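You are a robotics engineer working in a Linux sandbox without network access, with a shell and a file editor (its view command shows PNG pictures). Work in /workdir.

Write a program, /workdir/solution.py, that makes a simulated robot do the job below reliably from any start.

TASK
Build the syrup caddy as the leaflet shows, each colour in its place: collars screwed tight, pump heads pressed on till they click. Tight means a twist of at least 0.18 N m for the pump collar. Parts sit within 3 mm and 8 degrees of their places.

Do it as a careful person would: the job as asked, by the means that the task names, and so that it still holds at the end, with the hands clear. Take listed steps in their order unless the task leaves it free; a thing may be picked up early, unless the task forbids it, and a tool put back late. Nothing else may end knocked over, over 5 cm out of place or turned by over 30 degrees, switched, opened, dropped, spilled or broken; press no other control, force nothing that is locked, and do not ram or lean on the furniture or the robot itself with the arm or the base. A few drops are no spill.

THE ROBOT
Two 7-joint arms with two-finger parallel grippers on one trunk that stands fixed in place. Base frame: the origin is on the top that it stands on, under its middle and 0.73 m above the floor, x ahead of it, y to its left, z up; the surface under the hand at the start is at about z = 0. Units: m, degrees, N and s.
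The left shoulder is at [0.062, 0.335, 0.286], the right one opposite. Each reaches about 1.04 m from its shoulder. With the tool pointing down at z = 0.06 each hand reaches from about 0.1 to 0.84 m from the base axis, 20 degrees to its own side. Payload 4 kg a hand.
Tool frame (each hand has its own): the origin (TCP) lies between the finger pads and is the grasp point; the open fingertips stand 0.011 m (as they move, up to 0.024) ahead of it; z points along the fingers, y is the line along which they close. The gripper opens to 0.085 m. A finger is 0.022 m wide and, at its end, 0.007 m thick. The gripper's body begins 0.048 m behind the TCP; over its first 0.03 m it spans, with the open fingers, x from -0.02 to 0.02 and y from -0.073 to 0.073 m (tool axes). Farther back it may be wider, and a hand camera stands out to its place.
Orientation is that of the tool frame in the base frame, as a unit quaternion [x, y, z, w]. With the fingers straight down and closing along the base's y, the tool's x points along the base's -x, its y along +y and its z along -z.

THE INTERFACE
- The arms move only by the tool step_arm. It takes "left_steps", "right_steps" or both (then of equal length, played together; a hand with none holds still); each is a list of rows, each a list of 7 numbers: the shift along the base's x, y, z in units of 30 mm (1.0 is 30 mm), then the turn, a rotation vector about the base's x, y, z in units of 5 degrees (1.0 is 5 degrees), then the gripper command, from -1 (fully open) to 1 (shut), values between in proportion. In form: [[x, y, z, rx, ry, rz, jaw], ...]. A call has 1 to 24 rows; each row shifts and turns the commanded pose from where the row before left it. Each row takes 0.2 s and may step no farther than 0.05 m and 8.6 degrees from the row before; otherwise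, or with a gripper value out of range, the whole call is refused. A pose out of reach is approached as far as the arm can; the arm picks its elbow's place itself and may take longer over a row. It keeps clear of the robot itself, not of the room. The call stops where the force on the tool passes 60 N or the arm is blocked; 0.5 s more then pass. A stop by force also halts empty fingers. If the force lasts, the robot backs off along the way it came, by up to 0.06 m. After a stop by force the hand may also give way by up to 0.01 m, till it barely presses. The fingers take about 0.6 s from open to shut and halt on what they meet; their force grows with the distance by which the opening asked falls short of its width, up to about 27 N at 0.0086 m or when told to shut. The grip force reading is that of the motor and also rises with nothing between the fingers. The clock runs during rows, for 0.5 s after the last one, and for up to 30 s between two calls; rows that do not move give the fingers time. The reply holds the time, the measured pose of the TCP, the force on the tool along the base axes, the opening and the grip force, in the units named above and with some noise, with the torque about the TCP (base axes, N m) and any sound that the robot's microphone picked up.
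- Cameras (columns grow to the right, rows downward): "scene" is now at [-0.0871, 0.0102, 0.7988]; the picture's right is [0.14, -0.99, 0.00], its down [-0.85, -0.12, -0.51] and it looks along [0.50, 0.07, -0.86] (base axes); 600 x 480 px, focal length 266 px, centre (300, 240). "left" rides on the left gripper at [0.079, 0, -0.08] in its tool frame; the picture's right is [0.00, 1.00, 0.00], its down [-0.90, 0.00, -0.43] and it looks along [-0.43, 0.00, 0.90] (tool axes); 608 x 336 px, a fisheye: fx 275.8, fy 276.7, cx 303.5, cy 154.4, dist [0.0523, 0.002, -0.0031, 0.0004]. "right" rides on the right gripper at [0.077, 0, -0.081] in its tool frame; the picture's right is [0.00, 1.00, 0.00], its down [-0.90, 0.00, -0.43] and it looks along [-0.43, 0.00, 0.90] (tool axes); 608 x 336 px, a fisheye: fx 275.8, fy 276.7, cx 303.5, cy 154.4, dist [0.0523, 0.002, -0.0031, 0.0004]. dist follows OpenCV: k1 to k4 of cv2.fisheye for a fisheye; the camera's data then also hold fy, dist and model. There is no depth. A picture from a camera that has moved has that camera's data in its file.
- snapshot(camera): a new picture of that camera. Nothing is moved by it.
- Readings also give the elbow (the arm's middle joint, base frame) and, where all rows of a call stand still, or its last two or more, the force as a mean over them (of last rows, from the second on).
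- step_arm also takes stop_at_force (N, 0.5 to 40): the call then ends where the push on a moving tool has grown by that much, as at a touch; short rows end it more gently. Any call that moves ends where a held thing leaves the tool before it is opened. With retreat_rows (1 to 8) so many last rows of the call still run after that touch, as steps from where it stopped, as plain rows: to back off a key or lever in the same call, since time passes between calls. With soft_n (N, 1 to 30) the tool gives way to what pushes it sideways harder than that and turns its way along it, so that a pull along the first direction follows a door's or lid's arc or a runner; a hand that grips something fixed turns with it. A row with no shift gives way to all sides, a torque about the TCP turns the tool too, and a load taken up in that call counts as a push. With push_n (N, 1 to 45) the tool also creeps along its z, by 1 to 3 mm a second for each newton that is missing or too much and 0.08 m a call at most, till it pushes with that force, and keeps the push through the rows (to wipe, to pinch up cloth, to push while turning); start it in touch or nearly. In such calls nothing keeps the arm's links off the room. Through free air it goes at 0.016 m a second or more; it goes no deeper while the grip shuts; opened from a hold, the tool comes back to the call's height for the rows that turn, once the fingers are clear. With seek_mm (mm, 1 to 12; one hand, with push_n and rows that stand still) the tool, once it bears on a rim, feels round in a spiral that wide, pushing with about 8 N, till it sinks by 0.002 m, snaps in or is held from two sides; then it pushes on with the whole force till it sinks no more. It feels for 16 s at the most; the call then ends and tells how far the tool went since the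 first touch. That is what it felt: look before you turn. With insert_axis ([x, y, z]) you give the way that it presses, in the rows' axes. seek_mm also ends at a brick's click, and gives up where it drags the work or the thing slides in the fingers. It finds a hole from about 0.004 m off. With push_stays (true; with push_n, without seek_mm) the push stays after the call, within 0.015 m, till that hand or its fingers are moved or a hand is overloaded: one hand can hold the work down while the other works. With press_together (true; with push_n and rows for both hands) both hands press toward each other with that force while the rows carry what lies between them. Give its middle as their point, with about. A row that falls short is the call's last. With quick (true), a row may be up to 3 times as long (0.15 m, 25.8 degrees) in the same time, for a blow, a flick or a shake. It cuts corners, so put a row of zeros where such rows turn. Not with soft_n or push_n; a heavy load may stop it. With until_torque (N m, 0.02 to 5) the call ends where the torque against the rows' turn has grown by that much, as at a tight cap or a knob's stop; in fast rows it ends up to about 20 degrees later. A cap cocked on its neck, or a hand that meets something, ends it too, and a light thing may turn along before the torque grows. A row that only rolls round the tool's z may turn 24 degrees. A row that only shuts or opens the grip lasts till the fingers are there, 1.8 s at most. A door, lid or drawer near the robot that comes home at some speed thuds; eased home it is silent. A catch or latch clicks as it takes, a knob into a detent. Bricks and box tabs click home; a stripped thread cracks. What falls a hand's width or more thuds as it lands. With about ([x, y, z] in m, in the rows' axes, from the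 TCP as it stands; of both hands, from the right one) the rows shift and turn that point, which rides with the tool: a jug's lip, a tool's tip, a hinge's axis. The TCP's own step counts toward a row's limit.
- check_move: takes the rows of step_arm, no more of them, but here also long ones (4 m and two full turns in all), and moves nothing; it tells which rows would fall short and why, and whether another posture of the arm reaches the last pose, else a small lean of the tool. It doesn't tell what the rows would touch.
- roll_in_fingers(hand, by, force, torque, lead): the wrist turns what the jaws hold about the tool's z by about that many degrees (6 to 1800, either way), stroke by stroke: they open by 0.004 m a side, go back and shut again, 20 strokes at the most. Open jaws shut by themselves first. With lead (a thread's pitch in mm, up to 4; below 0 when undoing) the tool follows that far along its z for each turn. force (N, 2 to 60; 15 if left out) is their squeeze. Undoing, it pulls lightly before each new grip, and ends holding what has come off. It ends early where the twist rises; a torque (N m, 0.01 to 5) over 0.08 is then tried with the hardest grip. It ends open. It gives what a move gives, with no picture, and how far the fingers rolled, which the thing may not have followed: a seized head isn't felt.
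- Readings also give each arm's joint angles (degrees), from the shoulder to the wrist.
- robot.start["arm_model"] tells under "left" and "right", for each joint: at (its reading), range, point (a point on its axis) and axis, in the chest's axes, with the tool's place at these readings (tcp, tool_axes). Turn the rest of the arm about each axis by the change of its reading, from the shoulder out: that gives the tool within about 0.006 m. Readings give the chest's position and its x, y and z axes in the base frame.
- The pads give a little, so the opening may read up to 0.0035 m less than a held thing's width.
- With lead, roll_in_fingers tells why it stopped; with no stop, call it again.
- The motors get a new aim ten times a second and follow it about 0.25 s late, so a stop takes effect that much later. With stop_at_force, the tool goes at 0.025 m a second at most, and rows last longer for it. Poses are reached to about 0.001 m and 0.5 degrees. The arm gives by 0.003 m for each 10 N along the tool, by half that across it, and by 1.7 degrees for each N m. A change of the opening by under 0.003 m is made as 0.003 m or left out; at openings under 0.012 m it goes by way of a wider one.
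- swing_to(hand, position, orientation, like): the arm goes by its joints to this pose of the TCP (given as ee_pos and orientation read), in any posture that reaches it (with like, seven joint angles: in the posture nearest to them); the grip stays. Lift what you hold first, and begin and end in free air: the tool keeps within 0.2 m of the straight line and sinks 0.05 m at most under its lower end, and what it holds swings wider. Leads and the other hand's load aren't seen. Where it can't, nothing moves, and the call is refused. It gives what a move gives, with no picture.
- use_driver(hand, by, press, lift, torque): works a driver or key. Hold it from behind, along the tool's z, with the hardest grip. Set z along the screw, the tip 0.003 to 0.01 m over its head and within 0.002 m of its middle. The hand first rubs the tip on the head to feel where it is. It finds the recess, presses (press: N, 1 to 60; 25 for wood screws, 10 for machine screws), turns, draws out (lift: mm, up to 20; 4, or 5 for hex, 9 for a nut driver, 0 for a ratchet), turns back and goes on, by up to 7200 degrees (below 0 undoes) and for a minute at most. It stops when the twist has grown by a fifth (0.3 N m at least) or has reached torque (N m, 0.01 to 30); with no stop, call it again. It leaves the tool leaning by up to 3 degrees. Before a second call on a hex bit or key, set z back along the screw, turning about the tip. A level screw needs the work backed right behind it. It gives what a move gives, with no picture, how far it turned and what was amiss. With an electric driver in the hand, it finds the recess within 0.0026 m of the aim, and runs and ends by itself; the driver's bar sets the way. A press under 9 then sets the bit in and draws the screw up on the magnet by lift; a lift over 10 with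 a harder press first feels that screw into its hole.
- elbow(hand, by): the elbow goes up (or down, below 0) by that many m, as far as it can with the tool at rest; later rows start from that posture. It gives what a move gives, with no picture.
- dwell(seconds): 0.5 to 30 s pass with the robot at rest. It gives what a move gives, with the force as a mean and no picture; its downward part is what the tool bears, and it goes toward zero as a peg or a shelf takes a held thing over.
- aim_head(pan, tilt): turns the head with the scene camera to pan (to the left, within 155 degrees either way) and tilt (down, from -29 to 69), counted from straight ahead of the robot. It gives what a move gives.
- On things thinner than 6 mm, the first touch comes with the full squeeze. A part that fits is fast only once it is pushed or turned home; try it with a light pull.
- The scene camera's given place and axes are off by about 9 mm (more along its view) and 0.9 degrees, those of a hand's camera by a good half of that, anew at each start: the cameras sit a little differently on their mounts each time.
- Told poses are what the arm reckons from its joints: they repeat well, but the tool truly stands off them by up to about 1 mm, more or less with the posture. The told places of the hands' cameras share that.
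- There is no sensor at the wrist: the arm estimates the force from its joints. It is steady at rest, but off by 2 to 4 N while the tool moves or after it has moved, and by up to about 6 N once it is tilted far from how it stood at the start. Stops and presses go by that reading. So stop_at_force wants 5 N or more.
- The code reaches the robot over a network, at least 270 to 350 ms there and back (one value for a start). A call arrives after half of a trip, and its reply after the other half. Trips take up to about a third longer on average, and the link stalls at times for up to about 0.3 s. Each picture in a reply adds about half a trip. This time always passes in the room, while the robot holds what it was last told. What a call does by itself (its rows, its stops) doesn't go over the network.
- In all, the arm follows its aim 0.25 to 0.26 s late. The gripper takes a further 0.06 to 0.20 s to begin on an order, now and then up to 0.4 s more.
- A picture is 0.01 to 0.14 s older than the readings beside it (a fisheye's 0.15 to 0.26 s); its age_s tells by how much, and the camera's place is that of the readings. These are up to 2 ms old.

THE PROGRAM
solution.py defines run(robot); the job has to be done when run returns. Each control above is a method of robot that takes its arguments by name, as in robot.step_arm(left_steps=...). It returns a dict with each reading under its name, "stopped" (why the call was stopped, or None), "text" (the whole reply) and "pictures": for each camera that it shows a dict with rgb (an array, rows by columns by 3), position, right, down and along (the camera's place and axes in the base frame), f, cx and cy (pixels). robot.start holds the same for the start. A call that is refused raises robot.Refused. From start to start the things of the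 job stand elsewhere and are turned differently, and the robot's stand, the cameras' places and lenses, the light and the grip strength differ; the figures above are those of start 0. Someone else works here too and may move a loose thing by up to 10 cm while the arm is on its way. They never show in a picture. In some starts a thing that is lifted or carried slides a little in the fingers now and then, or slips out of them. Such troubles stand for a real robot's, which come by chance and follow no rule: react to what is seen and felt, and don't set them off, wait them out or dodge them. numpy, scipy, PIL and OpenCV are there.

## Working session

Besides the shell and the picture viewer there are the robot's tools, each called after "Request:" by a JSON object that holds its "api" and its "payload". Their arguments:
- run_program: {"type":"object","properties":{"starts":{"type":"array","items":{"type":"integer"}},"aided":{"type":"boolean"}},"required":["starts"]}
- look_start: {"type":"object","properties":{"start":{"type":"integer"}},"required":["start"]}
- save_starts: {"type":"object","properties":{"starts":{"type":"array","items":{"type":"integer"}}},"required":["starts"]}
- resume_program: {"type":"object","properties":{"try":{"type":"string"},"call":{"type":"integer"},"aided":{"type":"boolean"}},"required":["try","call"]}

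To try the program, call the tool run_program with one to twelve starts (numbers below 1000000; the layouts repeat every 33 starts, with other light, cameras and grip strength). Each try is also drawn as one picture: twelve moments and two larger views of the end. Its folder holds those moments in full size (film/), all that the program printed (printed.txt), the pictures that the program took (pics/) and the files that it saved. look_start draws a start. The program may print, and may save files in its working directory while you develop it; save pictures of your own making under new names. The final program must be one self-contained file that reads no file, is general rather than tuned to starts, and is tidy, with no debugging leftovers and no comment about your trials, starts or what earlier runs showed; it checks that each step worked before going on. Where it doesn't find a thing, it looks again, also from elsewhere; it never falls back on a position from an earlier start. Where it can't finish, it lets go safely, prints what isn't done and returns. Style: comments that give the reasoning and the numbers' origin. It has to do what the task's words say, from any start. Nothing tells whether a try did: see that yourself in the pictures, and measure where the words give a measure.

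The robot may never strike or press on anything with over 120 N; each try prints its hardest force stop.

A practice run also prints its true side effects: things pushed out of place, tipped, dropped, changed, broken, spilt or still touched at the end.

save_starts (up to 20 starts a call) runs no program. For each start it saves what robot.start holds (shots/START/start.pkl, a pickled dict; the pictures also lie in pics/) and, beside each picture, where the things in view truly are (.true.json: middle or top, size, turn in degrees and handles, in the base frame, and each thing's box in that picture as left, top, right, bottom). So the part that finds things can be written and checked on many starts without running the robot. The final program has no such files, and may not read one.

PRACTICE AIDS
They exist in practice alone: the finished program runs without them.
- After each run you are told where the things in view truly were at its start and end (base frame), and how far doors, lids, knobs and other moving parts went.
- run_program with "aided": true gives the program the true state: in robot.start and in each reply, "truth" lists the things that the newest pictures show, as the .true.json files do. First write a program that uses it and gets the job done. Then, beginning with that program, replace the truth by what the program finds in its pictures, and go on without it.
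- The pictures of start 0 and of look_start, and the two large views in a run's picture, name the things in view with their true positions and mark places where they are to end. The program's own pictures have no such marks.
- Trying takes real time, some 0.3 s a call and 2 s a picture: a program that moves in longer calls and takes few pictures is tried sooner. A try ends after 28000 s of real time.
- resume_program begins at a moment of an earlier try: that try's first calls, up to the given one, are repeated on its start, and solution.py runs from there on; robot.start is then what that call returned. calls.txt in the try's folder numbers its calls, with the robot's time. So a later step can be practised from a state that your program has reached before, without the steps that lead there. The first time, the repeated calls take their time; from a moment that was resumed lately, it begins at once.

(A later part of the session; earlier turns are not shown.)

```bash
cd /workdir; W=190 dev/L 016_start22 1126 1425 'ZZZ' | grep -v " sw " | head -150
```

```text
1126 349 st l {1} [384.6 93.6 247.8|t179.4 y61.3] F [0.1, -1.5, -1.6] w 0.0 
1126 fit metal caddy v86 [391.6 4.4 -0.1|t0.1 y-75.2] -> [391.2 3.8 -0.1|t0.1 y-75.4] share 0.61
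1126 fit black collar v86 [384.5 93.2 105.7|t0.1 y-75.4] -> [384.3 92.8 105.7|t0.1 y-75.4] share 0.49
1126 fit white stem v86 [384.3 92.6 22.7|t0.1 y-75.4] -> [384.3 92.6 22.7|t0.1 y-75.4] share 0.02
1126 = measure_seat (lime head v86) -> [384.3 92.8 150.7|t0.1 y-165.4] caddy [391.2 3.8 -0.1|t0.1 y-75.4] ERR[-0.8 -1.1 -0.6] true t0 y-75.0
1126 fit lime head v86 [384.7 92.7 151.3|t0.2 y-163.8] -> [385.3 93.1 151.1|t0.4 y-163.3] share 0.69
1126 = check (lime head v86) -> None [385.3 93.1 151.1|t0.4 y-163.3] ERR[-0.1  0.3  0.7] true t0 y-74.0
1126 CK 11 call 350
1126 > build_in (mango head)
1126 = to_pick (mango head) -> (left G(0, 0, 0) build [406.6 8.1 150.9|t0.1 y-165.4]) 
1129 351 st l {1} [384.8 93.5 247.7|t179.4 y61.3] F [0.1, -1.6, -1.8] w 0.0425 
1139 354 st l {24, sf: 12} [180.2 -173.8 80.4|t179.7 y9.4] F [-0.2, -1.4, -0.5] w 0.0425 
1139 fit mango head v88 [179.9 -173.7 0.6|t0.2 y-170.6] -> [180.5 -173.2 1.1|t0.4 y-169.2] share 0.62
1139 fit mango head v88 [180.5 -173.0 1.3|t0.2 y-168.9] -> [180.6 -173.1 1.4|t0.2 y-168.8] share 0.62
1139 = confirm (mango head v88) -> True [180.6 -173.1 1.4|t0.2 y-168.8] ERR[-0.1 -0.6  0.9] true t0 y-80.0
1142 356 st l {1} [180.8 -172.6 81.6|t179.6 y10.8] F [-0.2, -2.2, 0.1] w 0.0425 
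1146 357 st l {13, sf: 9} [180.2 -172.5 30.7|t179.6 y11.3] F [-0.5, -0.4, 0.0] w 0.0425 
1148 358 st l {1} [180.3 -172.4 31.2|t179.7 y11.3] F [-0.1, -0.5, -1.9] w 0.0277 
1149 359 st l {10} [180.8 -172.1 111.4|t179.8 y11.3] F [0.1, -0.7, -1.5] w 0.0 stopped in row 5 (left hand): the held thing left the tool; the commanded pose is now the measured one
1149 ! build_in (mango head) the mango head slipped out of the fingers
1149 PRINT Trying again: the mango head slipped out of the fingers.
1149 CK 12 call 359
1149 > build_in (mango head)
1149 > find (mango head)
1149 > look_at ([ 0.181  -0.1721  0.04  ])
1151 360 st l {3} [180.6 -172.6 224.7|t179.8 y11.3] F [0.7, -1.2, -0.8] w 0.0 
1178 = recognise (mango head) -> 0.625 [226.2 -179.1 1.2|t5.7 y-0.6] ERR[ 1.2 -1.8 -3.6] true t171 y-91.0
1178 = to_pick (mango head) -> (left G(0, 0, 15) build [406.6 8.1 150.9|t0.1 y-165.4]) 
1182 370 st l {1} [350.0 310.0 659.8|t144.8 y0.0] F [0.3, -3.2, -2.1] w 0.0417 
1200 374 st l {24, sf: 12} [233.6 -176.2 79.8|t174.3 y-165.2] F [-0.9, -0.5, -0.6] w 0.0417 
1200 fit mango head v93 [226.2 -179.1 1.2|t5.7 y-0.6] -> [223.3 -177.7 0.9|t5.5 y0.7] share 0.53
1200 fit mango head v93 [224.2 -177.9 27.0|t169.6 y-2.2] -> [223.8 -177.1 27.0|t169.6 y-2.6] share 0.59
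1200 = confirm (mango head v93) -> True [223.8 -177.1 27.0|t169.6 y-2.6] ERR[-0.5  0.1  2.8] true t171 y-91.0
1200 = to_pick (mango head) -> (left G(2, 180, 225) pass G(1, 0, 330)) 
1207 376 st l {4} [233.7 -175.9 224.0|t174.2 y-165.2] F [-1.0, -0.7, 0.8] w 0.0417 
1208 377 st l {1} [233.7 -176.1 222.7|t174.2 y-165.2] F [-0.8, -1.3, -0.7] w 0.0355 
1218 380 st l {23, sf: 12} [213.1 -181.6 89.2|t169.5 y132.6] F [0.4, -1.2, -1.1] w 0.0355 
1218 fit mango head v95 [223.8 -177.1 27.0|t169.6 y-2.6] -> [223.7 -176.7 26.7|t169.5 y-0.7] share 0.67
1218 fit mango head v95 [223.9 -176.5 26.7|t169.6 y-1.4] -> [223.7 -176.3 26.6|t169.6 y-0.6] share 0.70
1218 = confirm (mango head v95) -> True [223.7 -176.3 26.6|t169.6 y-0.6] ERR[-0.4  0.5  2.7] true t171 y-91.0
1221 382 st l {1} [212.3 -176.4 89.7|t169.9 y133.7] F [0.9, -1.7, -0.9] w 0.0355 
1225 383 st l {13, sf: 9} [221.5 -175.6 40.2|t169.6 y134.2] F [0.2, -0.7, -0.4] w 0.0355 
1226 384 st l {1} [221.3 -175.7 40.3|t169.6 y134.2] F [0.1, -0.8, -0.4] w 0.0215 
1229 385 st l {10} [220.9 -175.5 239.6|t169.7 y134.2] F [-0.1, -1.4, -1.3] w 0.0215 
1229 search mango head v96 [223.6 -175.7 226.0|t169.7 y-0.4] -> [226.2 -176.7 223.2|t171.2 y-9.2] share 0.69
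1229 = measure_held (left) -> v96 [224.1 -175.0 226.1|t169.9 y-16.6] ERR[-1.6 -2.7  1.9] true t171 y-90.0 inhand [-0.2 0.9 13.9|t0.3 y151.0]
1229 = to_go_on (left) -> (pass G(1, 0, 15)) 
1229 > hand_over (left G(1, 0, 15))
1244 search mango head v97 [360.4 0.4 360.2|t108.9 y-17.0] -> [360.0 -4.0 361.6|t111.3 y-18.5] share 0.65
1244 = measure_held (left) -> v97 [359.4 0.2 360.8|t109.3 y-17.4] ERR[-2.1  1.3  3.6] true t111 y-141.0 inhand [-0.3 -0.3 13.9|t0.8 y150.9]
1247 389 st r {1} [349.5 -309.8 659.8|t145.2 y0.2] F [2.8, -2.5, -3.2] w 0.0421 
1252 > build_in (mango head)
1252 = to_go_on (left) -> (pass G(1, 0, 345)) 
1252 > hand_over (left G(1, 0, 345))
1272 search mango head v98 [360.1 -0.1 360.2|t77.6 y-179.5] -> [357.2 -3.7 361.2|t74.0 y-175.8] share 0.69
1272 = measure_held (left) -> v98 [359.8 -0.0 361.0|t77.4 y-175.5] ERR[ 0.7  0.8 -6.5] true t76 y-124.0 inhand [-0.0 0.5 13.9|t1.2 y166.1]
1274 404 st r {1} [350.3 -310.1 659.8|t145.0 y0.0] F [1.7, -2.5, -3.1] w 0.0421 
1284 406 st r {19, sf: 9} [357.9 -36.8 367.9|t102.5 y1.1] F [2.5, -0.3, -7.4] w 0.0421 
1285 407 st r {1, sf: 9} [359.5 -35.7 369.2|t102.5 y1.0] F [1.6, -0.6, -7.0] w 0.0421 
1286 408 st r {1} [359.5 -35.9 368.6|t102.6 y0.5] F [1.6, -0.8, -7.4] w 0.0277 
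1288 409 st l {1} [360.7 13.6 357.1|t78.1 y7.2] F [-0.1, 1.8, 0.2] w 0.0355 
1289 410 st l {4} [361.7 62.9 346.7|t78.0 y7.3] F [-0.9, 1.1, 0.8] w 0.0355 
1290 411 st l {1} [362.4 87.0 341.3|t78.1 y7.2] F [-0.7, 1.0, 0.7] w 0.0355 
1298 search mango head v99 [359.8 -0.0 361.0|t77.4 y-175.5] -> [358.3 -2.7 361.0|t76.5 y-174.3] share 0.55
1298 = measure_held (right) -> v99 [358.3 -2.7 361.0|t76.5 y-174.3] ERR[ 0.4 -3.  -8.1] true t76 y-124.0 inhand [-2.0 0.4 33.9|t179.0 y160.6]
1298 = to_go_on (right) -> (build [406.6 8.1 150.9|t0.1 y-165.4]) 
1298 > insert (right [406.6 8.1 150.9|t0.1 y-165.4] True)
1307 415 st r {1, sf: 12} [407.8 7.5 230.0|t179.3 y-5.2] F [1.7, -1.3, -1.7] w 0.0277 
1307 search mango head v100 [405.7 7.7 196.1|t0.4 y-165.7] -> [405.8 6.8 195.6|t0.6 y-159.6] share 0.64
1307 = measure_held (right) -> v100 [406.0 6.9 195.8|t0.4 y-149.9] ERR[ -0.2 -12.6   0.4] true t1 y-112.0 inhand [-1.7 1.2 34.2|t179.1 y144.8]
1311 418 st r {1, sf: 12} [407.5 8.9 229.5|t179.2 y-20.9] F [2.2, -1.2, -1.7] w 0.0277 
1311 search mango head v101 [405.9 8.6 195.3|t0.3 y-165.6] -> [405.8 8.5 195.0|t0.4 y-163.2] share 0.66
1311 = measure_held (right) -> v101 [406.1 8.5 195.1|t0.3 y-149.6] ERR[ -2.2 -16.    0.6] true t1 y-128.0 inhand [-1.5 1.3 34.3|t179.2 y128.7]
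1315 421 st r {1, sf: 12} [408.1 8.3 229.3|t179.0 y-36.6] F [3.3, 1.9, -2.2] w 0.0277 
1315 search mango head v102 [406.7 8.3 194.9|t0.4 y-165.3] -> [406.5 9.0 194.3|t0.5 y-172.8] share 0.67
1315 = measure_held (right) -> v102 [406.8 8.7 194.8|t0.6 y-149.1] ERR[ -4.4 -17.9   0.2] true t1 y-143.0 inhand [-1.6 0.9 34.5|t179.3 y112.5]
1315 fit metal caddy v102 [391.2 3.8 -0.1|t0.1 y-75.4] -> [391.7 3.4 -0.1|t0.1 y-75.1] share 0.67
1315 fit black collar v102 [407.1 7.7 105.9|t0.1 y-75.1] -> [406.9 7.8 105.9|t0.1 y-75.1] share 0.54
1315 fit white stem v102 [407.0 7.6 22.9|t0.1 y-75.1] -> [407.5 6.9 22.9|t0.2 y-75.1] share 0.63
1315 = measure_seat (mango head v102) -> [407.4 7.3 150.9|t0.1 y-165.1] caddy [391.7 3.4 -0.1|t0.1 y-75.1] ERR[-0.3 -1.5 -0.6] true t0 y-75.0
1318 423 st r {5, sf: 12} [408.8 5.8 201.2|t179.1 y-53.0] F [2.2, -1.0, -2.1] w 0.0277 
1320 424 st r {8, sf: 6} [408.8 6.9 192.0|t179.3 y-52.8] F [1.6, 0.7, -1.7] w 0.0277 stopped in row 7 (right hand): the force on the tool changed by as much as was asked; the commanded pose 
1322 425 st r {4, sf: 6} [408.5 6.7 191.2|t179.2 y-52.6] F [1.4, 1.1, -0.8] w 0.0277 stopped in row 4 (right hand): the force on the tool changed by as much as was asked; the commanded pose 
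1322 = lower (right [407.4 7.3 150.9|t0.1 y-165.1] 0.01 6) -> None high 5.8
1339 426 st r {2, 'push_n': 20, 'seek_mm': 4, 'insert_axis': [0, 0, -1]} [408.9 7.4 189.5|t179.3 y-53.5] F [0.1, -1.6, 6.0] w 0.0277 
1339 = feel_in (20 4) -> right joints allow a turn about the tool's z of: [130.0, -320.0] | the right tool went since the first touch: [0.0, 0.0001, -0.0015] 
1341 427 st r {1} [408.9 7.3 189.5|t179.3 y-53.5] F [1.5, -0.1, -2.6] w 0.0425 
1343 428 st r {4} [408.2 6.6 235.0|t179.2 y-52.5] F [2.0, -0.4, -0.1] w 0.0425 
1343 fit metal caddy v103 [391.7 3.4 -0.1|t0.1 y-75.1] -> [392.1 3.1 -0.1|t0.1 y-75.2] share 0.67
1343 fit black collar v103 [407.5 7.4 105.9|t0.1 y-75.2] -> [407.1 8.1 105.9|t0.1 y-75.2] share 0.55
1343 fit white stem v103 [407.2 7.9 22.9|t0.1 y-75.2] -> [407.2 7.5 22.9|t0.1 y-75.2] share 0.11
1343 = measure_seat (mango head v103) -> [407.1 8.1 150.9|t0.1 y-165.2] caddy [392.1 3.1 -0.1|t0.1 y-75.2] ERR[ 0.1 -1.8 -0.6] true t0 y-75.0
1343 fit mango head v103 [407.9 7.0 150.9|t0.1 y-165.2] -> [407.8 8.3 151.1|t0.2 y-164.1] share 0.32
1343 = check (mango head v103) -> None [407.8 8.3 151.1|t0.2 y-164.1] ERR[ -8.7 -16.2  -3.4] true t0 y-160.0
1343 > press_head (right mango head)
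1346 430 st r {1} [408.2 6.5 234.7|t179.3 y-52.5] F [2.1, -0.2, -0.2] w 0.0 
1347 431 st r {3, sf: 12} [408.4 7.8 217.8|t179.7 y-43.9] F [2.4, -0.6, -2.0] w 0.0 
1351 432 st r {17, sf: 34} [409.2 9.4 197.0|t179.8 y-44.0] F [-1.1, -3.3, 21.2] w 0.0  ('heard', 'snap')
1353 433 st r {4} [406.9 8.3 235.4|t179.4 y-44.5] F [1.4, 0.9, -0.9] w 0.0 
1354 434 st r {1} [407.8 7.5 248.6|t179.5 y-44.0] F [1.5, 0.2, -0.3] w 0.0 
1354 fit metal caddy v104 [392.1 3.1 -0.1|t0.1 y-75.2] -> [392.2 3.3 -0.2|t0.1 y-75.1] share 0.66
1354 fit black collar v104 [407.5 7.6 105.9|t0.1 y-75.1] -> [407.3 8.1 105.9|t0.1 y-75.1] share 0.51
1354 fit white stem v104 [407.4 7.9 22.9|t0.1 y-75.1] -> [407.5 7.8 22.9|t0.1 y-75.1] share 0.05
1354 = measure_seat (mango head v104) -> [407.3 8.2 150.9|t0.1 y-165.1] caddy [392.2 3.3 -0.1|t0.1 y-75.1] ERR[ 0.1 -1.7 -0.6] true t0 y-75.0
1354 fit mango head v104 [407.8 8.5 151.1|t0.2 y-164.0] -> [408.5 8.1 151.1|t0.3 y-164.3] share 0.46
1354 = check (mango head v104) -> None [408.5 8.1 151.1|t0.3 y-164.3] ERR[ -8.  -16.4   0.6] true t0 y-160.0
1354 CK 13 call 435
1354 > build_in (ginger plate)
1354 = to_pick (ginger plate) -> (right G(0, 25, 90) stage [330.9 78.1 12.7|t0.1 y-75.1]) 
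1358 436 st r {1} [407.8 7.7 248.2|t179.5 y-44.1] F [1.5, 0.2, -0.3] w 0.0608 
1370 439 st r {22, sf: 12} [330.3 -336.2 93.3|t154.7 y-1.0] F [-0.1, 0.5, -1.7] w 0.0608 
1370 fit ginger plate v106 [303.6 -335.8 9.3|t0.4 y90.1] -> [301.9 -335.9 9.3|t0.4 y90.1] share 0.87
1370 = confirm (ginger plate v106) -> True [301.9 -335.9 9.3|t0.4 y90.1] ERR[-2.2 -0.8  0.3] true t0 y-90.0
1372 441 st r {1} [328.6 -335.9 92.9|t155.5 y-0.3] F [0.0, 0.5, -1.2] w 0.0608 
1375 442 st r {13, sf: 9} [307.5 -335.6 47.2|t155.5 y0.2] F [0.3, 1.4, -1.6] w 0.0608 
1377 443 st r {1} [307.2 -335.5 47.3|t155.2 y-0.0] F [0.7, 1.7, -1.5] w 0.046 
1380 444 st r {10} [307.5 -335.6 239.9|t155.2 y-0.0] F [1.5, -0.1, -0.8] w 0.046 
1380 search ginger plate v107 [302.1 -336.0 201.9|t0.6 y90.2] -> [302.3 -337.0 202.3|t0.8 y90.9] share 0.91
1380 = measure_held (right) -> v107 [302.0 -336.8 202.1|t0.8 y90.5] ERR[-2.1 -1.6  1.1] true t0 y-90.0 inhand [10.9 0.8 36.6|t154.7 y-90.3]
1380 = to_go_on (right) -> (stage [330.9 78.1 12.7|t0.1 y-75.1]) 
1380 > set_down (right [330.9 78.1 12.7|t0.1 y-75.1])
1380 > insert (right [330.9 78.1 12.7|t0.1 y-75.1] False)
1396 448 st r {24, sf: 12} [325.3 76.0 96.6|t154.6 y-165.4] F [2.9, -2.1, -3.7] w 0.046 
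1398 449 st r {3, sf: 12} [324.9 76.7 79.5|t154.6 y-165.3] F [1.1, -1.0, -3.6] w 0.046 
1398 search ginger plate v108 [330.5 78.7 41.7|t0.4 y-75.2] -> [334.7 79.3 35.3|t1.1 y-76.7] share 0.70
1398 = measure_held (right) -> v108 [328.7 77.8 40.3|t0.7 y-75.4] ERR[-1.5 -0.1  4.3] true t1 y104.0 inhand [13.3 0.5 37.1|t155.1 y-90.1]
1400 451 st r {3, sf: 12} [327.8 76.3 67.3|t155.0 y-165.0] F [-0.7, -1.1, 0.0] w 0.046 
1402 452 st r {8, sf: 8} [327.5 76.5 67.0|t155.0 y-165.1] F [0.3, -2.4, -1.9] w 0.046 stopped in row 3 (right hand): the force on the tool changed by as much as was asked; the commanded pose
1402 = lower (right [330.9 78.1 12.7|t0.1 y-75.1] 0.009 8) -> None high 15.0
1405 453 st r {2, 'push_n': 8, 'seek_mm': 4, 'insert_axis': [0, 0, -1]} [326.1 77.5 56.3|t155.1 y-165.6] F [1.7, -0.9, -2.7] w 0.046 stopped in row 2 (right hand): it sank and bears again, o
1405 = feel_in (8 4) -> right joints allow a turn about the tool's z of: [240.0, -110.0] | the right tool went since the first touch: [-0.0014, 0.0008, -0.0106] | stopped in row 2 (right han
1407 454 st r {3} [328.1 77.1 68.5|t155.1 y-165.6] F [2.6, -0.1, -2.8] w 0.046 
1408 455 st r {3, sf: 12} [327.2 76.1 81.7|t155.2 y-164.8] F [2.9, -1.9, -3.7] w 0.046 
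1408 search ginger plate v109 [330.6 77.0 42.4|t0.6 y-75.0] -> [329.1 76.7 41.4|t2.4 y-77.5] share 0.70
1408 = measure_held (right) -> v109 [329.5 76.5 42.2|t1.5 y-73.8] ERR[-2.3 -1.1  4.2] true t1 y105.0 inhand [14.5 0.2 36.8|t154.3 y-91.4]
1410 457 st r {3, sf: 12} [327.9 77.5 68.0|t154.5 y-166.4] F [1.5, -0.8, -1.4] w 0.046 
1411 458 st r {1, sf: 12} [328.1 77.6 67.9|t154.4 y-166.5] F [0.9, -0.9, 1.1] w 0.046 
1412 459 st r {1, sf: 12} [327.8 77.4 67.9|t153.7 y-166.8] F [2.1, 0.7, 0.6] w 0.046 
1414 460 st r {8, sf: 8} [327.4 76.9 67.8|t153.7 y-166.8] F [1.2, -2.2, -4.3] w 0.046 stopped in row 3 (right hand): the force on the tool changed by as much as was asked; the commanded pose
1414 = lower (right [330.9 78.1 12.7|t0.1 y-75.1] 0.009 8) -> None high 15.6
1420 461 st r {2, 'push_n': 8, 'seek_mm': 6, 'insert_axis': [0, 0, -1]} [324.7 76.4 56.6|t152.7 y-166.1] F [3.1, -0.3, -3.5] w 0.046 stopped in row 2 (right hand): it sank and bears again, o
1420 = feel_in (8 6) -> right joints allow a turn about the tool's z of: [250.0, -120.0] | the right tool went since the first touch: [-0.0036, -0.0004, -0.0115] | stopped in row 2 (right ha
1422 462 st r {3} [328.3 76.8 69.1|t154.1 y-166.9] F [1.2, -2.2, -5.0] w 0.046 
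1422 ! insert (right [330.9 78.1 12.7|t0.1 y-75.1] False) the ginger plate doesn't go in
1422 ! set_down (right [330.9 78.1 12.7|t0.1 y-75.1]) the ginger plate doesn't go in
1422 ! build_in (ginger plate) the ginger plate doesn't go in
1422 PRINT Trying again: the ginger plate doesn't go in.
1422 > get_rid (right)
1424 463 st r {5} [328.0 76.6 240.5|t154.4 y-166.6] F [3.4, -0.3, -2.6] w 0.046 
1424 search ginger plate v110 [330.6 77.8 201.0|t0.1 y-75.0] -> [336.5 78.3 197.9|t0.9 y-78.0] share 0.80
```

```bash
cd /workdir; W=210 dev/L 016_start22 1424 1895 ' sw |CK|> build_in|! (build_in|set_down)' | awk '$1<1502 || $1>1650' | head -120; cat runs/01[2-6]_start*/log.txt | grep -o "seek_mm.*stopped in row.*" | sed -E 's/.*hand\): //; s/[0-9.]+/N/g' | cut -c1-170 | sort | uniq -c
```

```text
1424 463 st r {5} [328.0 76.6 240.5|t154.4 y-166.6] F [3.4, -0.3, -2.6] w 0.046 
1424 search ginger plate v110 [330.6 77.8 201.0|t0.1 y-75.0] -> [336.5 78.3 197.9|t0.9 y-78.0] share 0.80
1424 = measure_held (right) -> v110 [331.7 78.0 201.5|t0.5 y-75.7] ERR[-1.4 -1.1  4.5] true t1 y104.0 inhand [13.3 0.2 36.9|t154.9 y-90.7]
1424 = to_go_on (right) -> (stage [330.9 78.1 12.7|t0.1 y-75.1]) 
1424 > set_down (right [330.9 78.1 12.7|t0.1 y-75.1])
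1424 > insert (right [330.9 78.1 12.7|t0.1 y-75.1] False)
1432 465 st r {24, sf: 12} [328.0 76.6 98.5|t154.5 y-166.0] F [2.3, -2.6, -3.1] w 0.046 
1434 466 st r {3, sf: 12} [328.5 77.3 81.2|t154.3 y-166.2] F [0.8, -1.0, -1.2] w 0.046 
1434 search ginger plate v111 [332.3 78.7 42.2|t0.5 y-75.3] -> [333.5 78.4 40.8|t4.1 y-76.0] share 0.72
1434 = measure_held (right) -> v111 [331.9 78.0 42.1|t0.2 y-75.7] ERR[-2.1 -1.1  4.1] true t1 y104.0 inhand [13.8 -0.4 36.8|t154.3 y-90.4]
1436 468 st r {3, sf: 12} [327.3 77.5 67.3|t154.7 y-165.4] F [2.4, -1.5, -3.1] w 0.046 
1437 469 st r {1, sf: 12} [326.5 77.3 66.1|t154.2 y-165.0] F [1.8, -1.1, -3.4] w 0.046 
1438 470 st r {1, sf: 12} [327.7 77.8 67.4|t154.6 y-165.7] F [2.0, -1.7, -3.7] w 0.046 
1440 471 st r {8, sf: 8} [327.4 77.7 67.0|t154.6 y-165.7] F [1.4, -1.3, -3.7] w 0.046 stopped in row 3 (right hand): the force on the tool changed by as much as was asked; the commanded pose now lies on the row
1440 = lower (right [330.9 78.1 12.7|t0.1 y-75.1] 0.009 8) -> None high 15.1
1443 472 st r {2, 'push_n': 8, 'seek_mm': 4, 'insert_axis': [0, 0, -1]} [326.3 77.5 56.3|t154.8 y-164.9] F [1.7, -2.9, -0.7] w 0.046 stopped in row 2 (right hand): it sank and bears again, or is held from two s
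1443 = feel_in (8 4) -> right joints allow a turn about the tool's z of: [250.0, -120.0] | the right tool went since the first touch: [-0.0009, -0.0004, -0.0107] | stopped in row 2 (right hand): it sank and bea
1445 473 st r {3} [328.2 77.4 69.0|t154.3 y-165.6] F [1.1, -1.9, -3.9] w 0.046 
1446 474 st r {2, sf: 12} [326.6 78.5 80.7|t154.0 y-165.4] F [2.6, -1.5, -3.3] w 0.046 
1446 search ginger plate v112 [330.2 79.0 41.6|t0.4 y-75.1] -> [330.1 79.2 39.5|t1.4 y-74.6] share 0.69
1446 = measure_held (right) -> v112 [329.5 78.7 41.2|t1.6 y-72.9] ERR[-2.6 -0.8  4.2] true t1 y105.0 inhand [14.8 -0.5 36.8|t153.7 y-92.9]
1448 476 st r {3, sf: 12} [327.9 76.0 67.9|t153.4 y-168.3] F [3.3, -2.2, -2.6] w 0.046 
1449 477 st r {1, sf: 12} [328.8 76.5 68.0|t154.0 y-168.3] F [2.5, -2.3, -0.3] w 0.046 
1450 478 st r {1, sf: 12} [328.4 76.9 67.9|t153.8 y-168.6] F [3.9, -3.3, 1.6] w 0.046 
1452 479 st r {8, sf: 8} [328.4 76.7 68.0|t153.8 y-168.6] F [3.5, -2.8, -1.8] w 0.046 stopped in row 3 (right hand): the force on the tool changed by as much as was asked; the commanded pose now lies on the row
1452 = lower (right [330.9 78.1 12.7|t0.1 y-75.1] 0.009 8) -> None high 15.8
1459 480 st r {2, 'push_n': 8, 'seek_mm': 6, 'insert_axis': [0, 0, -1]} [325.7 75.9 57.1|t153.8 y-166.8] F [0.9, -0.4, -0.5] w 0.046 stopped in row 2 (right hand): it sank and bears again, or is held from two s
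1459 = feel_in (8 6) -> right joints allow a turn about the tool's z of: [280.0, -120.0] | the right tool went since the first touch: [-0.0022, -0.0016, -0.0107] | stopped in row 2 (right hand): it sank and bea
1460 481 st r {3} [328.1 77.0 69.0|t153.4 y-168.1] F [1.7, -1.0, -3.9] w 0.046 
1460 ! insert (right [330.9 78.1 12.7|t0.1 y-75.1] False) the ginger plate doesn't go in
1463 482 st r {5} [328.0 76.3 241.4|t153.5 y-168.1] F [3.3, -1.3, -2.5] w 0.046 
1466 483 sw r [249.7 0.5 233.9|t165.2 y-179.7] F [2.7, -0.2, -1.9] w 0.046 
1473 484 st r {24, sf: 12} [250.0 0.1 92.4|t165.1 y179.7] F [-1.1, 1.1, -1.1] w 0.046 
1474 485 st r {2, sf: 12} [249.9 0.1 80.8|t164.8 y179.7] F [1.8, -0.2, -2.5] w 0.046 
1479 486 st r {21, sf: 7} [250.2 -0.0 37.2|t164.9 y179.7] F [0.7, -1.4, 0.4] w 0.046 stopped in row 19 (right hand): the force on the tool changed by as much as was asked; the commanded pose now lies on the row
1480 487 st r {1} [250.3 0.1 37.2|t164.9 y179.7] F [0.7, -1.2, -0.2] w 0.0601 
1482 488 st r {4} [262.6 0.1 85.9|t165.1 y179.7] F [1.8, -0.2, -0.3] w 0.0601 
1482 > find (ginger plate)
1482 > look_at ([ 2.383e-01 -1.000e-04  1.910e-02])
1484 489 st r {4} [262.5 0.2 220.7|t165.2 y179.6] F [0.6, -0.5, -0.2] w 0.0601 
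1486 490 sw r [200.3 -31.1 220.7|t164.9 y-140.1] F [1.4, -0.8, -3.3] w 0.0601 
1497 492 sw r [349.6 -39.7 220.2|t150.0 y-19.8] F [0.8, 1.3, -0.1] w 0.0601 
1501 494 sw r [259.2 -116.8 220.5|t150.0 y-80.0] F [1.8, -1.5, -3.7] w 0.0601 
1501 = recognise (ginger plate) -> 0.8152 [222.7 -0.5 2.6|t89.9 y89.3] ERR[ 0.7 -1.7  0.6] true t90 y90.0
1501 ! to_pick (ginger plate) no way was found to get the ginger plate to its place
1501 PRINT Trying again: no way was found to get the ginger plate to its place.
1501 > find (ginger plate)
1501 > look_at ([ 0.2407 -0.0007  0.0026])
1651 548 st r {1} [347.7 -9.9 51.4|t153.5 y-163.9] F [1.6, -1.2, -3.7] w 0.0601 
1652 549 st r {4} [327.5 -16.2 96.5|t153.4 y-164.1] F [0.3, -1.1, -3.5] w 0.0601 
1652 fit metal caddy v128 [393.1 0.8 -0.1|t0.2 y-74.4] -> [392.8 1.2 -0.1|t0.2 y-74.4] share 0.45
1652 = measure_seat (mango plate v128) -> [354.2 -9.6 12.9|t0.2 y-74.4] caddy [392.8 1.2 -0.1|t0.2 y-74.4] ERR[ 1.7 -1.8 -0.6] true t0 y-74.0
1652 fit mango plate v128 [354.2 -9.6 12.9|t0.2 y-74.4] -> [355.0 -9.0 13.5|t0.8 y-75.1] share 0.82
1652 = check (mango plate v128) -> None [355.0 -9.0 13.5|t0.8 y-75.1] ERR[ 2.7 -0.9  0.5] true t0 y106.0
1652 ! to_pick (ginger plate) no way was found to get the ginger plate to its place
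1652 PRINT Trying again: no way was found to get the ginger plate to its place.
1652 > find (ginger plate)
1652 > look_at ([ 0.2406 -0.0012  0.0026])
1655 551 st r {4} [326.0 -16.5 221.3|t153.5 y-163.9] F [3.2, -1.0, -3.6] w 0.0601 
1660 552 sw r [173.0 115.7 220.9|t150.3 y120.1] F [2.5, -0.6, -2.0] w 0.0601 
1663 554 sw r [344.8 85.7 221.0|t149.9 y40.0] F [2.5, 1.4, -0.2] w 0.0601 
1667 556 sw r [367.9 -47.9 220.8|t149.9 y-20.1] F [2.3, -2.0, -0.7] w 0.0601 
1667 = recognise (ginger plate) -> 0.8144 [222.7 -1.2 2.7|t90.0 y89.6] ERR[ 0.7 -2.3  0.7] true t90 y90.0
1667 = to_pick (ginger plate) -> (right G(3, 270, 90) pass G(1, 0, 0)) 
1670 558 st r {1} [367.3 -47.1 220.8|t149.9 y-20.0] F [2.2, -1.8, -0.4] w 0.0601 
1673 559 sw r [240.2 -0.9 219.2|t179.9 y-0.5] F [2.6, -1.6, -2.3] w 0.0601 
1680 561 st r {24, sf: 12} [240.5 -1.3 79.6|t179.7 y-0.5] F [2.9, -1.4, -0.9] w 0.0601 
1681 562 st r {1, sf: 12} [240.7 -0.8 74.3|t179.7 y-0.5] F [-0.1, -1.4, -2.5] w 0.0601 
1681 fit ginger plate v133 [222.7 -1.2 2.7|t90.0 y89.6] -> [221.7 -0.8 2.8|t89.9 y89.4] share 0.82
1681 fit ginger plate v133 [222.6 -1.0 2.7|t89.9 y89.6] -> [221.6 -0.7 2.7|t89.9 y89.3] share 0.81
1681 = confirm (ginger plate v133) -> True [221.6 -0.7 2.7|t89.9 y89.3] ERR[-0.4 -2.   0.7] true t90 y90.0
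1683 564 st r {1} [239.2 -1.1 73.3|t179.8 y-0.5] F [1.9, -1.8, -2.6] w 0.0601 
1687 565 st r {13, sf: 9} [239.3 -1.3 21.3|t179.7 y-0.9] F [2.0, 0.3, -2.2] w 0.0601 
1688 566 st r {1, sf: 9} [240.1 -0.8 23.8|t179.7 y-0.9] F [1.4, -0.5, -1.0] w 0.0601 
1690 567 st r {1} [240.4 -1.2 27.8|t179.7 y-0.9] F [3.9, -4.2, 10.0] w 0.0 
1692 568 st r {1} [240.6 -0.4 27.5|t179.5 y-0.9] F [3.0, -0.9, -0.5] w 0.0605 
1693 569 st r {4} [238.3 -2.2 70.3|t180.0 y-0.3] F [2.8, -2.0, -1.6] w 0.0605 
1693 PRINT Trying again: the fingers didn't close on the ginger plate as they should.
1693 > find (ginger plate)
1693 > look_at ([ 0.2396 -0.001   0.0027])
1695 570 st r {4} [238.2 -1.1 219.2|t179.7 y-0.5] F [2.4, -0.9, -2.9] w 0.0605 
1701 571 sw r [216.2 132.2 220.6|t150.2 y100.0] F [2.2, -2.3, -0.3] w 0.0605 
1706 573 sw r [181.8 -1.5 220.5|t164.9 y-179.9] F [1.5, 0.1, -3.7] w 0.0605 
1715 575 sw r [263.3 -133.2 220.6|t150.0 y-79.9] F [1.7, -0.3, -3.6] w 0.0605 
1715 = recognise (ginger plate) -> 0.7958 [222.3 -0.9 2.7|t89.9 y87.2] ERR[ 0.3 -1.7  0.7] true t90 y87.0
1715 = to_pick (ginger plate) -> (left G(3, 90, 90) pass G(1, 0, 0)) 
1718 577 st l {1} [350.1 310.2 660.0|t145.1 y-0.2] F [0.3, -2.9, -0.7] w 0.0605 
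1722 578 sw r [349.7 -309.8 659.5|t145.0 y0.1] F [1.8, -1.2, -2.9] w 0.0605 
1730 579 sw l [240.5 -1.9 218.9|t179.9 y177.1] F [1.7, -0.2, -1.1] w 0.0605 
1737 581 st l {24, sf: 12} [240.3 -1.7 79.8|t179.8 y177.3] F [0.1, -1.3, -1.1] w 0.0605 
1738 582 st l {1, sf: 12} [239.9 -1.4 73.6|t179.8 y177.3] F [0.2, -1.3, -1.0] w 0.0605 
1738 fit ginger plate v138 [222.3 -0.9 2.7|t89.9 y87.2] -> [222.0 1.5 2.7|t91.9 y87.5] share 0.92
1738 fit ginger plate v138 [222.2 1.4 1.9|t90.1 y87.4] -> [222.2 1.6 1.9|t90.2 y87.4] share 0.88
1738 = confirm (ginger plate v138) -> True [222.2 1.6 1.9|t90.2 y87.4] ERR[ 0.2  0.8 -0.2] true t90 y87.0
1740 584 st l {1} [240.6 0.8 72.7|t179.8 y177.3] F [-0.9, -0.7, -0.5] w 0.0605 
1744 585 st l {13, sf: 9} [240.7 0.7 22.1|t179.8 y177.7] F [0.0, -0.9, -1.3] w 0.0605 
1745 586 st l {1} [240.8 0.7 22.2|t179.6 y177.7] F [0.8, -0.9, -1.5] w 0.046 
1749 587 st l {11} [240.9 1.1 223.9|t179.6 y177.7] F [-0.8, -1.1, -0.8] w 0.046 
1749 search ginger plate v139 [222.3 1.9 203.6|t90.3 y87.7] -> [223.9 2.0 200.3|t89.4 y88.1] share 0.82
1749 = measure_held (left) -> v139 [222.2 2.0 203.7|t91.5 y88.2] ERR[0.2 0.4 0.3] true t90 y88.0 inhand [18.6 0.1 20.3|t88.9 y89.5]
1749 = to_go_on (left) -> (pass G(1, 0, 0)) 
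1749 > hand_over (left G(1, 0, 0))
1749 589 sw l [240.9 1.1 223.9|t179.6 y177.7] F [-0.8, -1.1, -0.8] w 0.046 
1758 590 sw l [291.1 -73.9 347.8|t151.0 y-42.8] F [0.5, -1.0, -1.1] w 0.046 
1765 591 sw l [355.2 -5.3 386.5|t143.8 y95.1] F [-0.1, -1.4, -0.7] w 0.046 
1765 search ginger plate v140 [359.6 -0.4 359.8|t57.1 y13.2] -> [360.2 -1.7 359.7|t55.0 y13.7] share 0.87
1765 = measure_held (left) -> v140 [359.8 -0.9 360.2|t56.1 y13.2] ERR[ 0.3 -0.8  0.2] true t56 y13.0 inhand [18.0 0.2 20.3|t89.9 y89.6]
1767 593 st r {1} [349.9 -309.6 659.3|t145.0 y0.1] F [1.7, -1.3, -2.9] w 0.0179 
1775 594 sw r [369.6 -97.8 425.4|t123.6 y-166.8] F [-0.8, -1.6, -4.9] w 0.0179 
1780 595 st r {19, sf: 9} [364.0 -34.9 383.7|t124.0 y-166.7] F [1.0, 0.3, -6.3] w 0.0179 
1781 596 st r {1, sf: 9} [363.1 -35.8 383.7|t124.0 y-166.7] F [1.9, 0.8, -5.5] w 0.0179 
1782 597 st r {1} [363.2 -35.8 383.7|t124.1 y-166.7] F [2.0, 0.7, -5.3] w 0.0039 
1784 598 st l {1} [355.4 -5.2 386.6|t143.8 y95.0] F [-0.1, -1.4, -0.7] w 0.0601 
1785 599 st l {4} [341.7 21.4 427.4|t143.7 y95.1] F [-0.4, -1.0, -0.2] w 0.0601 
1786 600 st l {1} [334.4 34.1 447.4|t143.7 y95.1] F [0.0, -1.6, 0.6] w 0.0601 
1793 601 sw l [350.3 309.8 660.2|t145.1 y0.0] F [-1.1, -3.6, -0.1] w 0.0601 
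1793 search ginger plate v141 [359.8 -0.9 360.2|t56.1 y13.2] -> [364.4 3.1 357.8|t55.1 y10.4] share 0.65
1793 = measure_held (right) -> v141 [360.1 -0.8 360.4|t56.0 y12.6] ERR[ 0.6 -0.7  0.4] true t56 y13.0 inhand [-0.6 0.2 42.2|t180.0 y-178.8]
1793 = to_go_on (right) -> (stage [387.3 -335.9 9.3|t0.0 y89.4]) 
1793 > set_down (right [387.3 -335.9 9.3|t0.0 y89.4])
     49 it sank and bears again, or is held from two sides; the commanded pose is now the measured one
      8 it sank and bears again, or is held from two sides; the commanded pose is now the measured one ('heard', 'snap')
```

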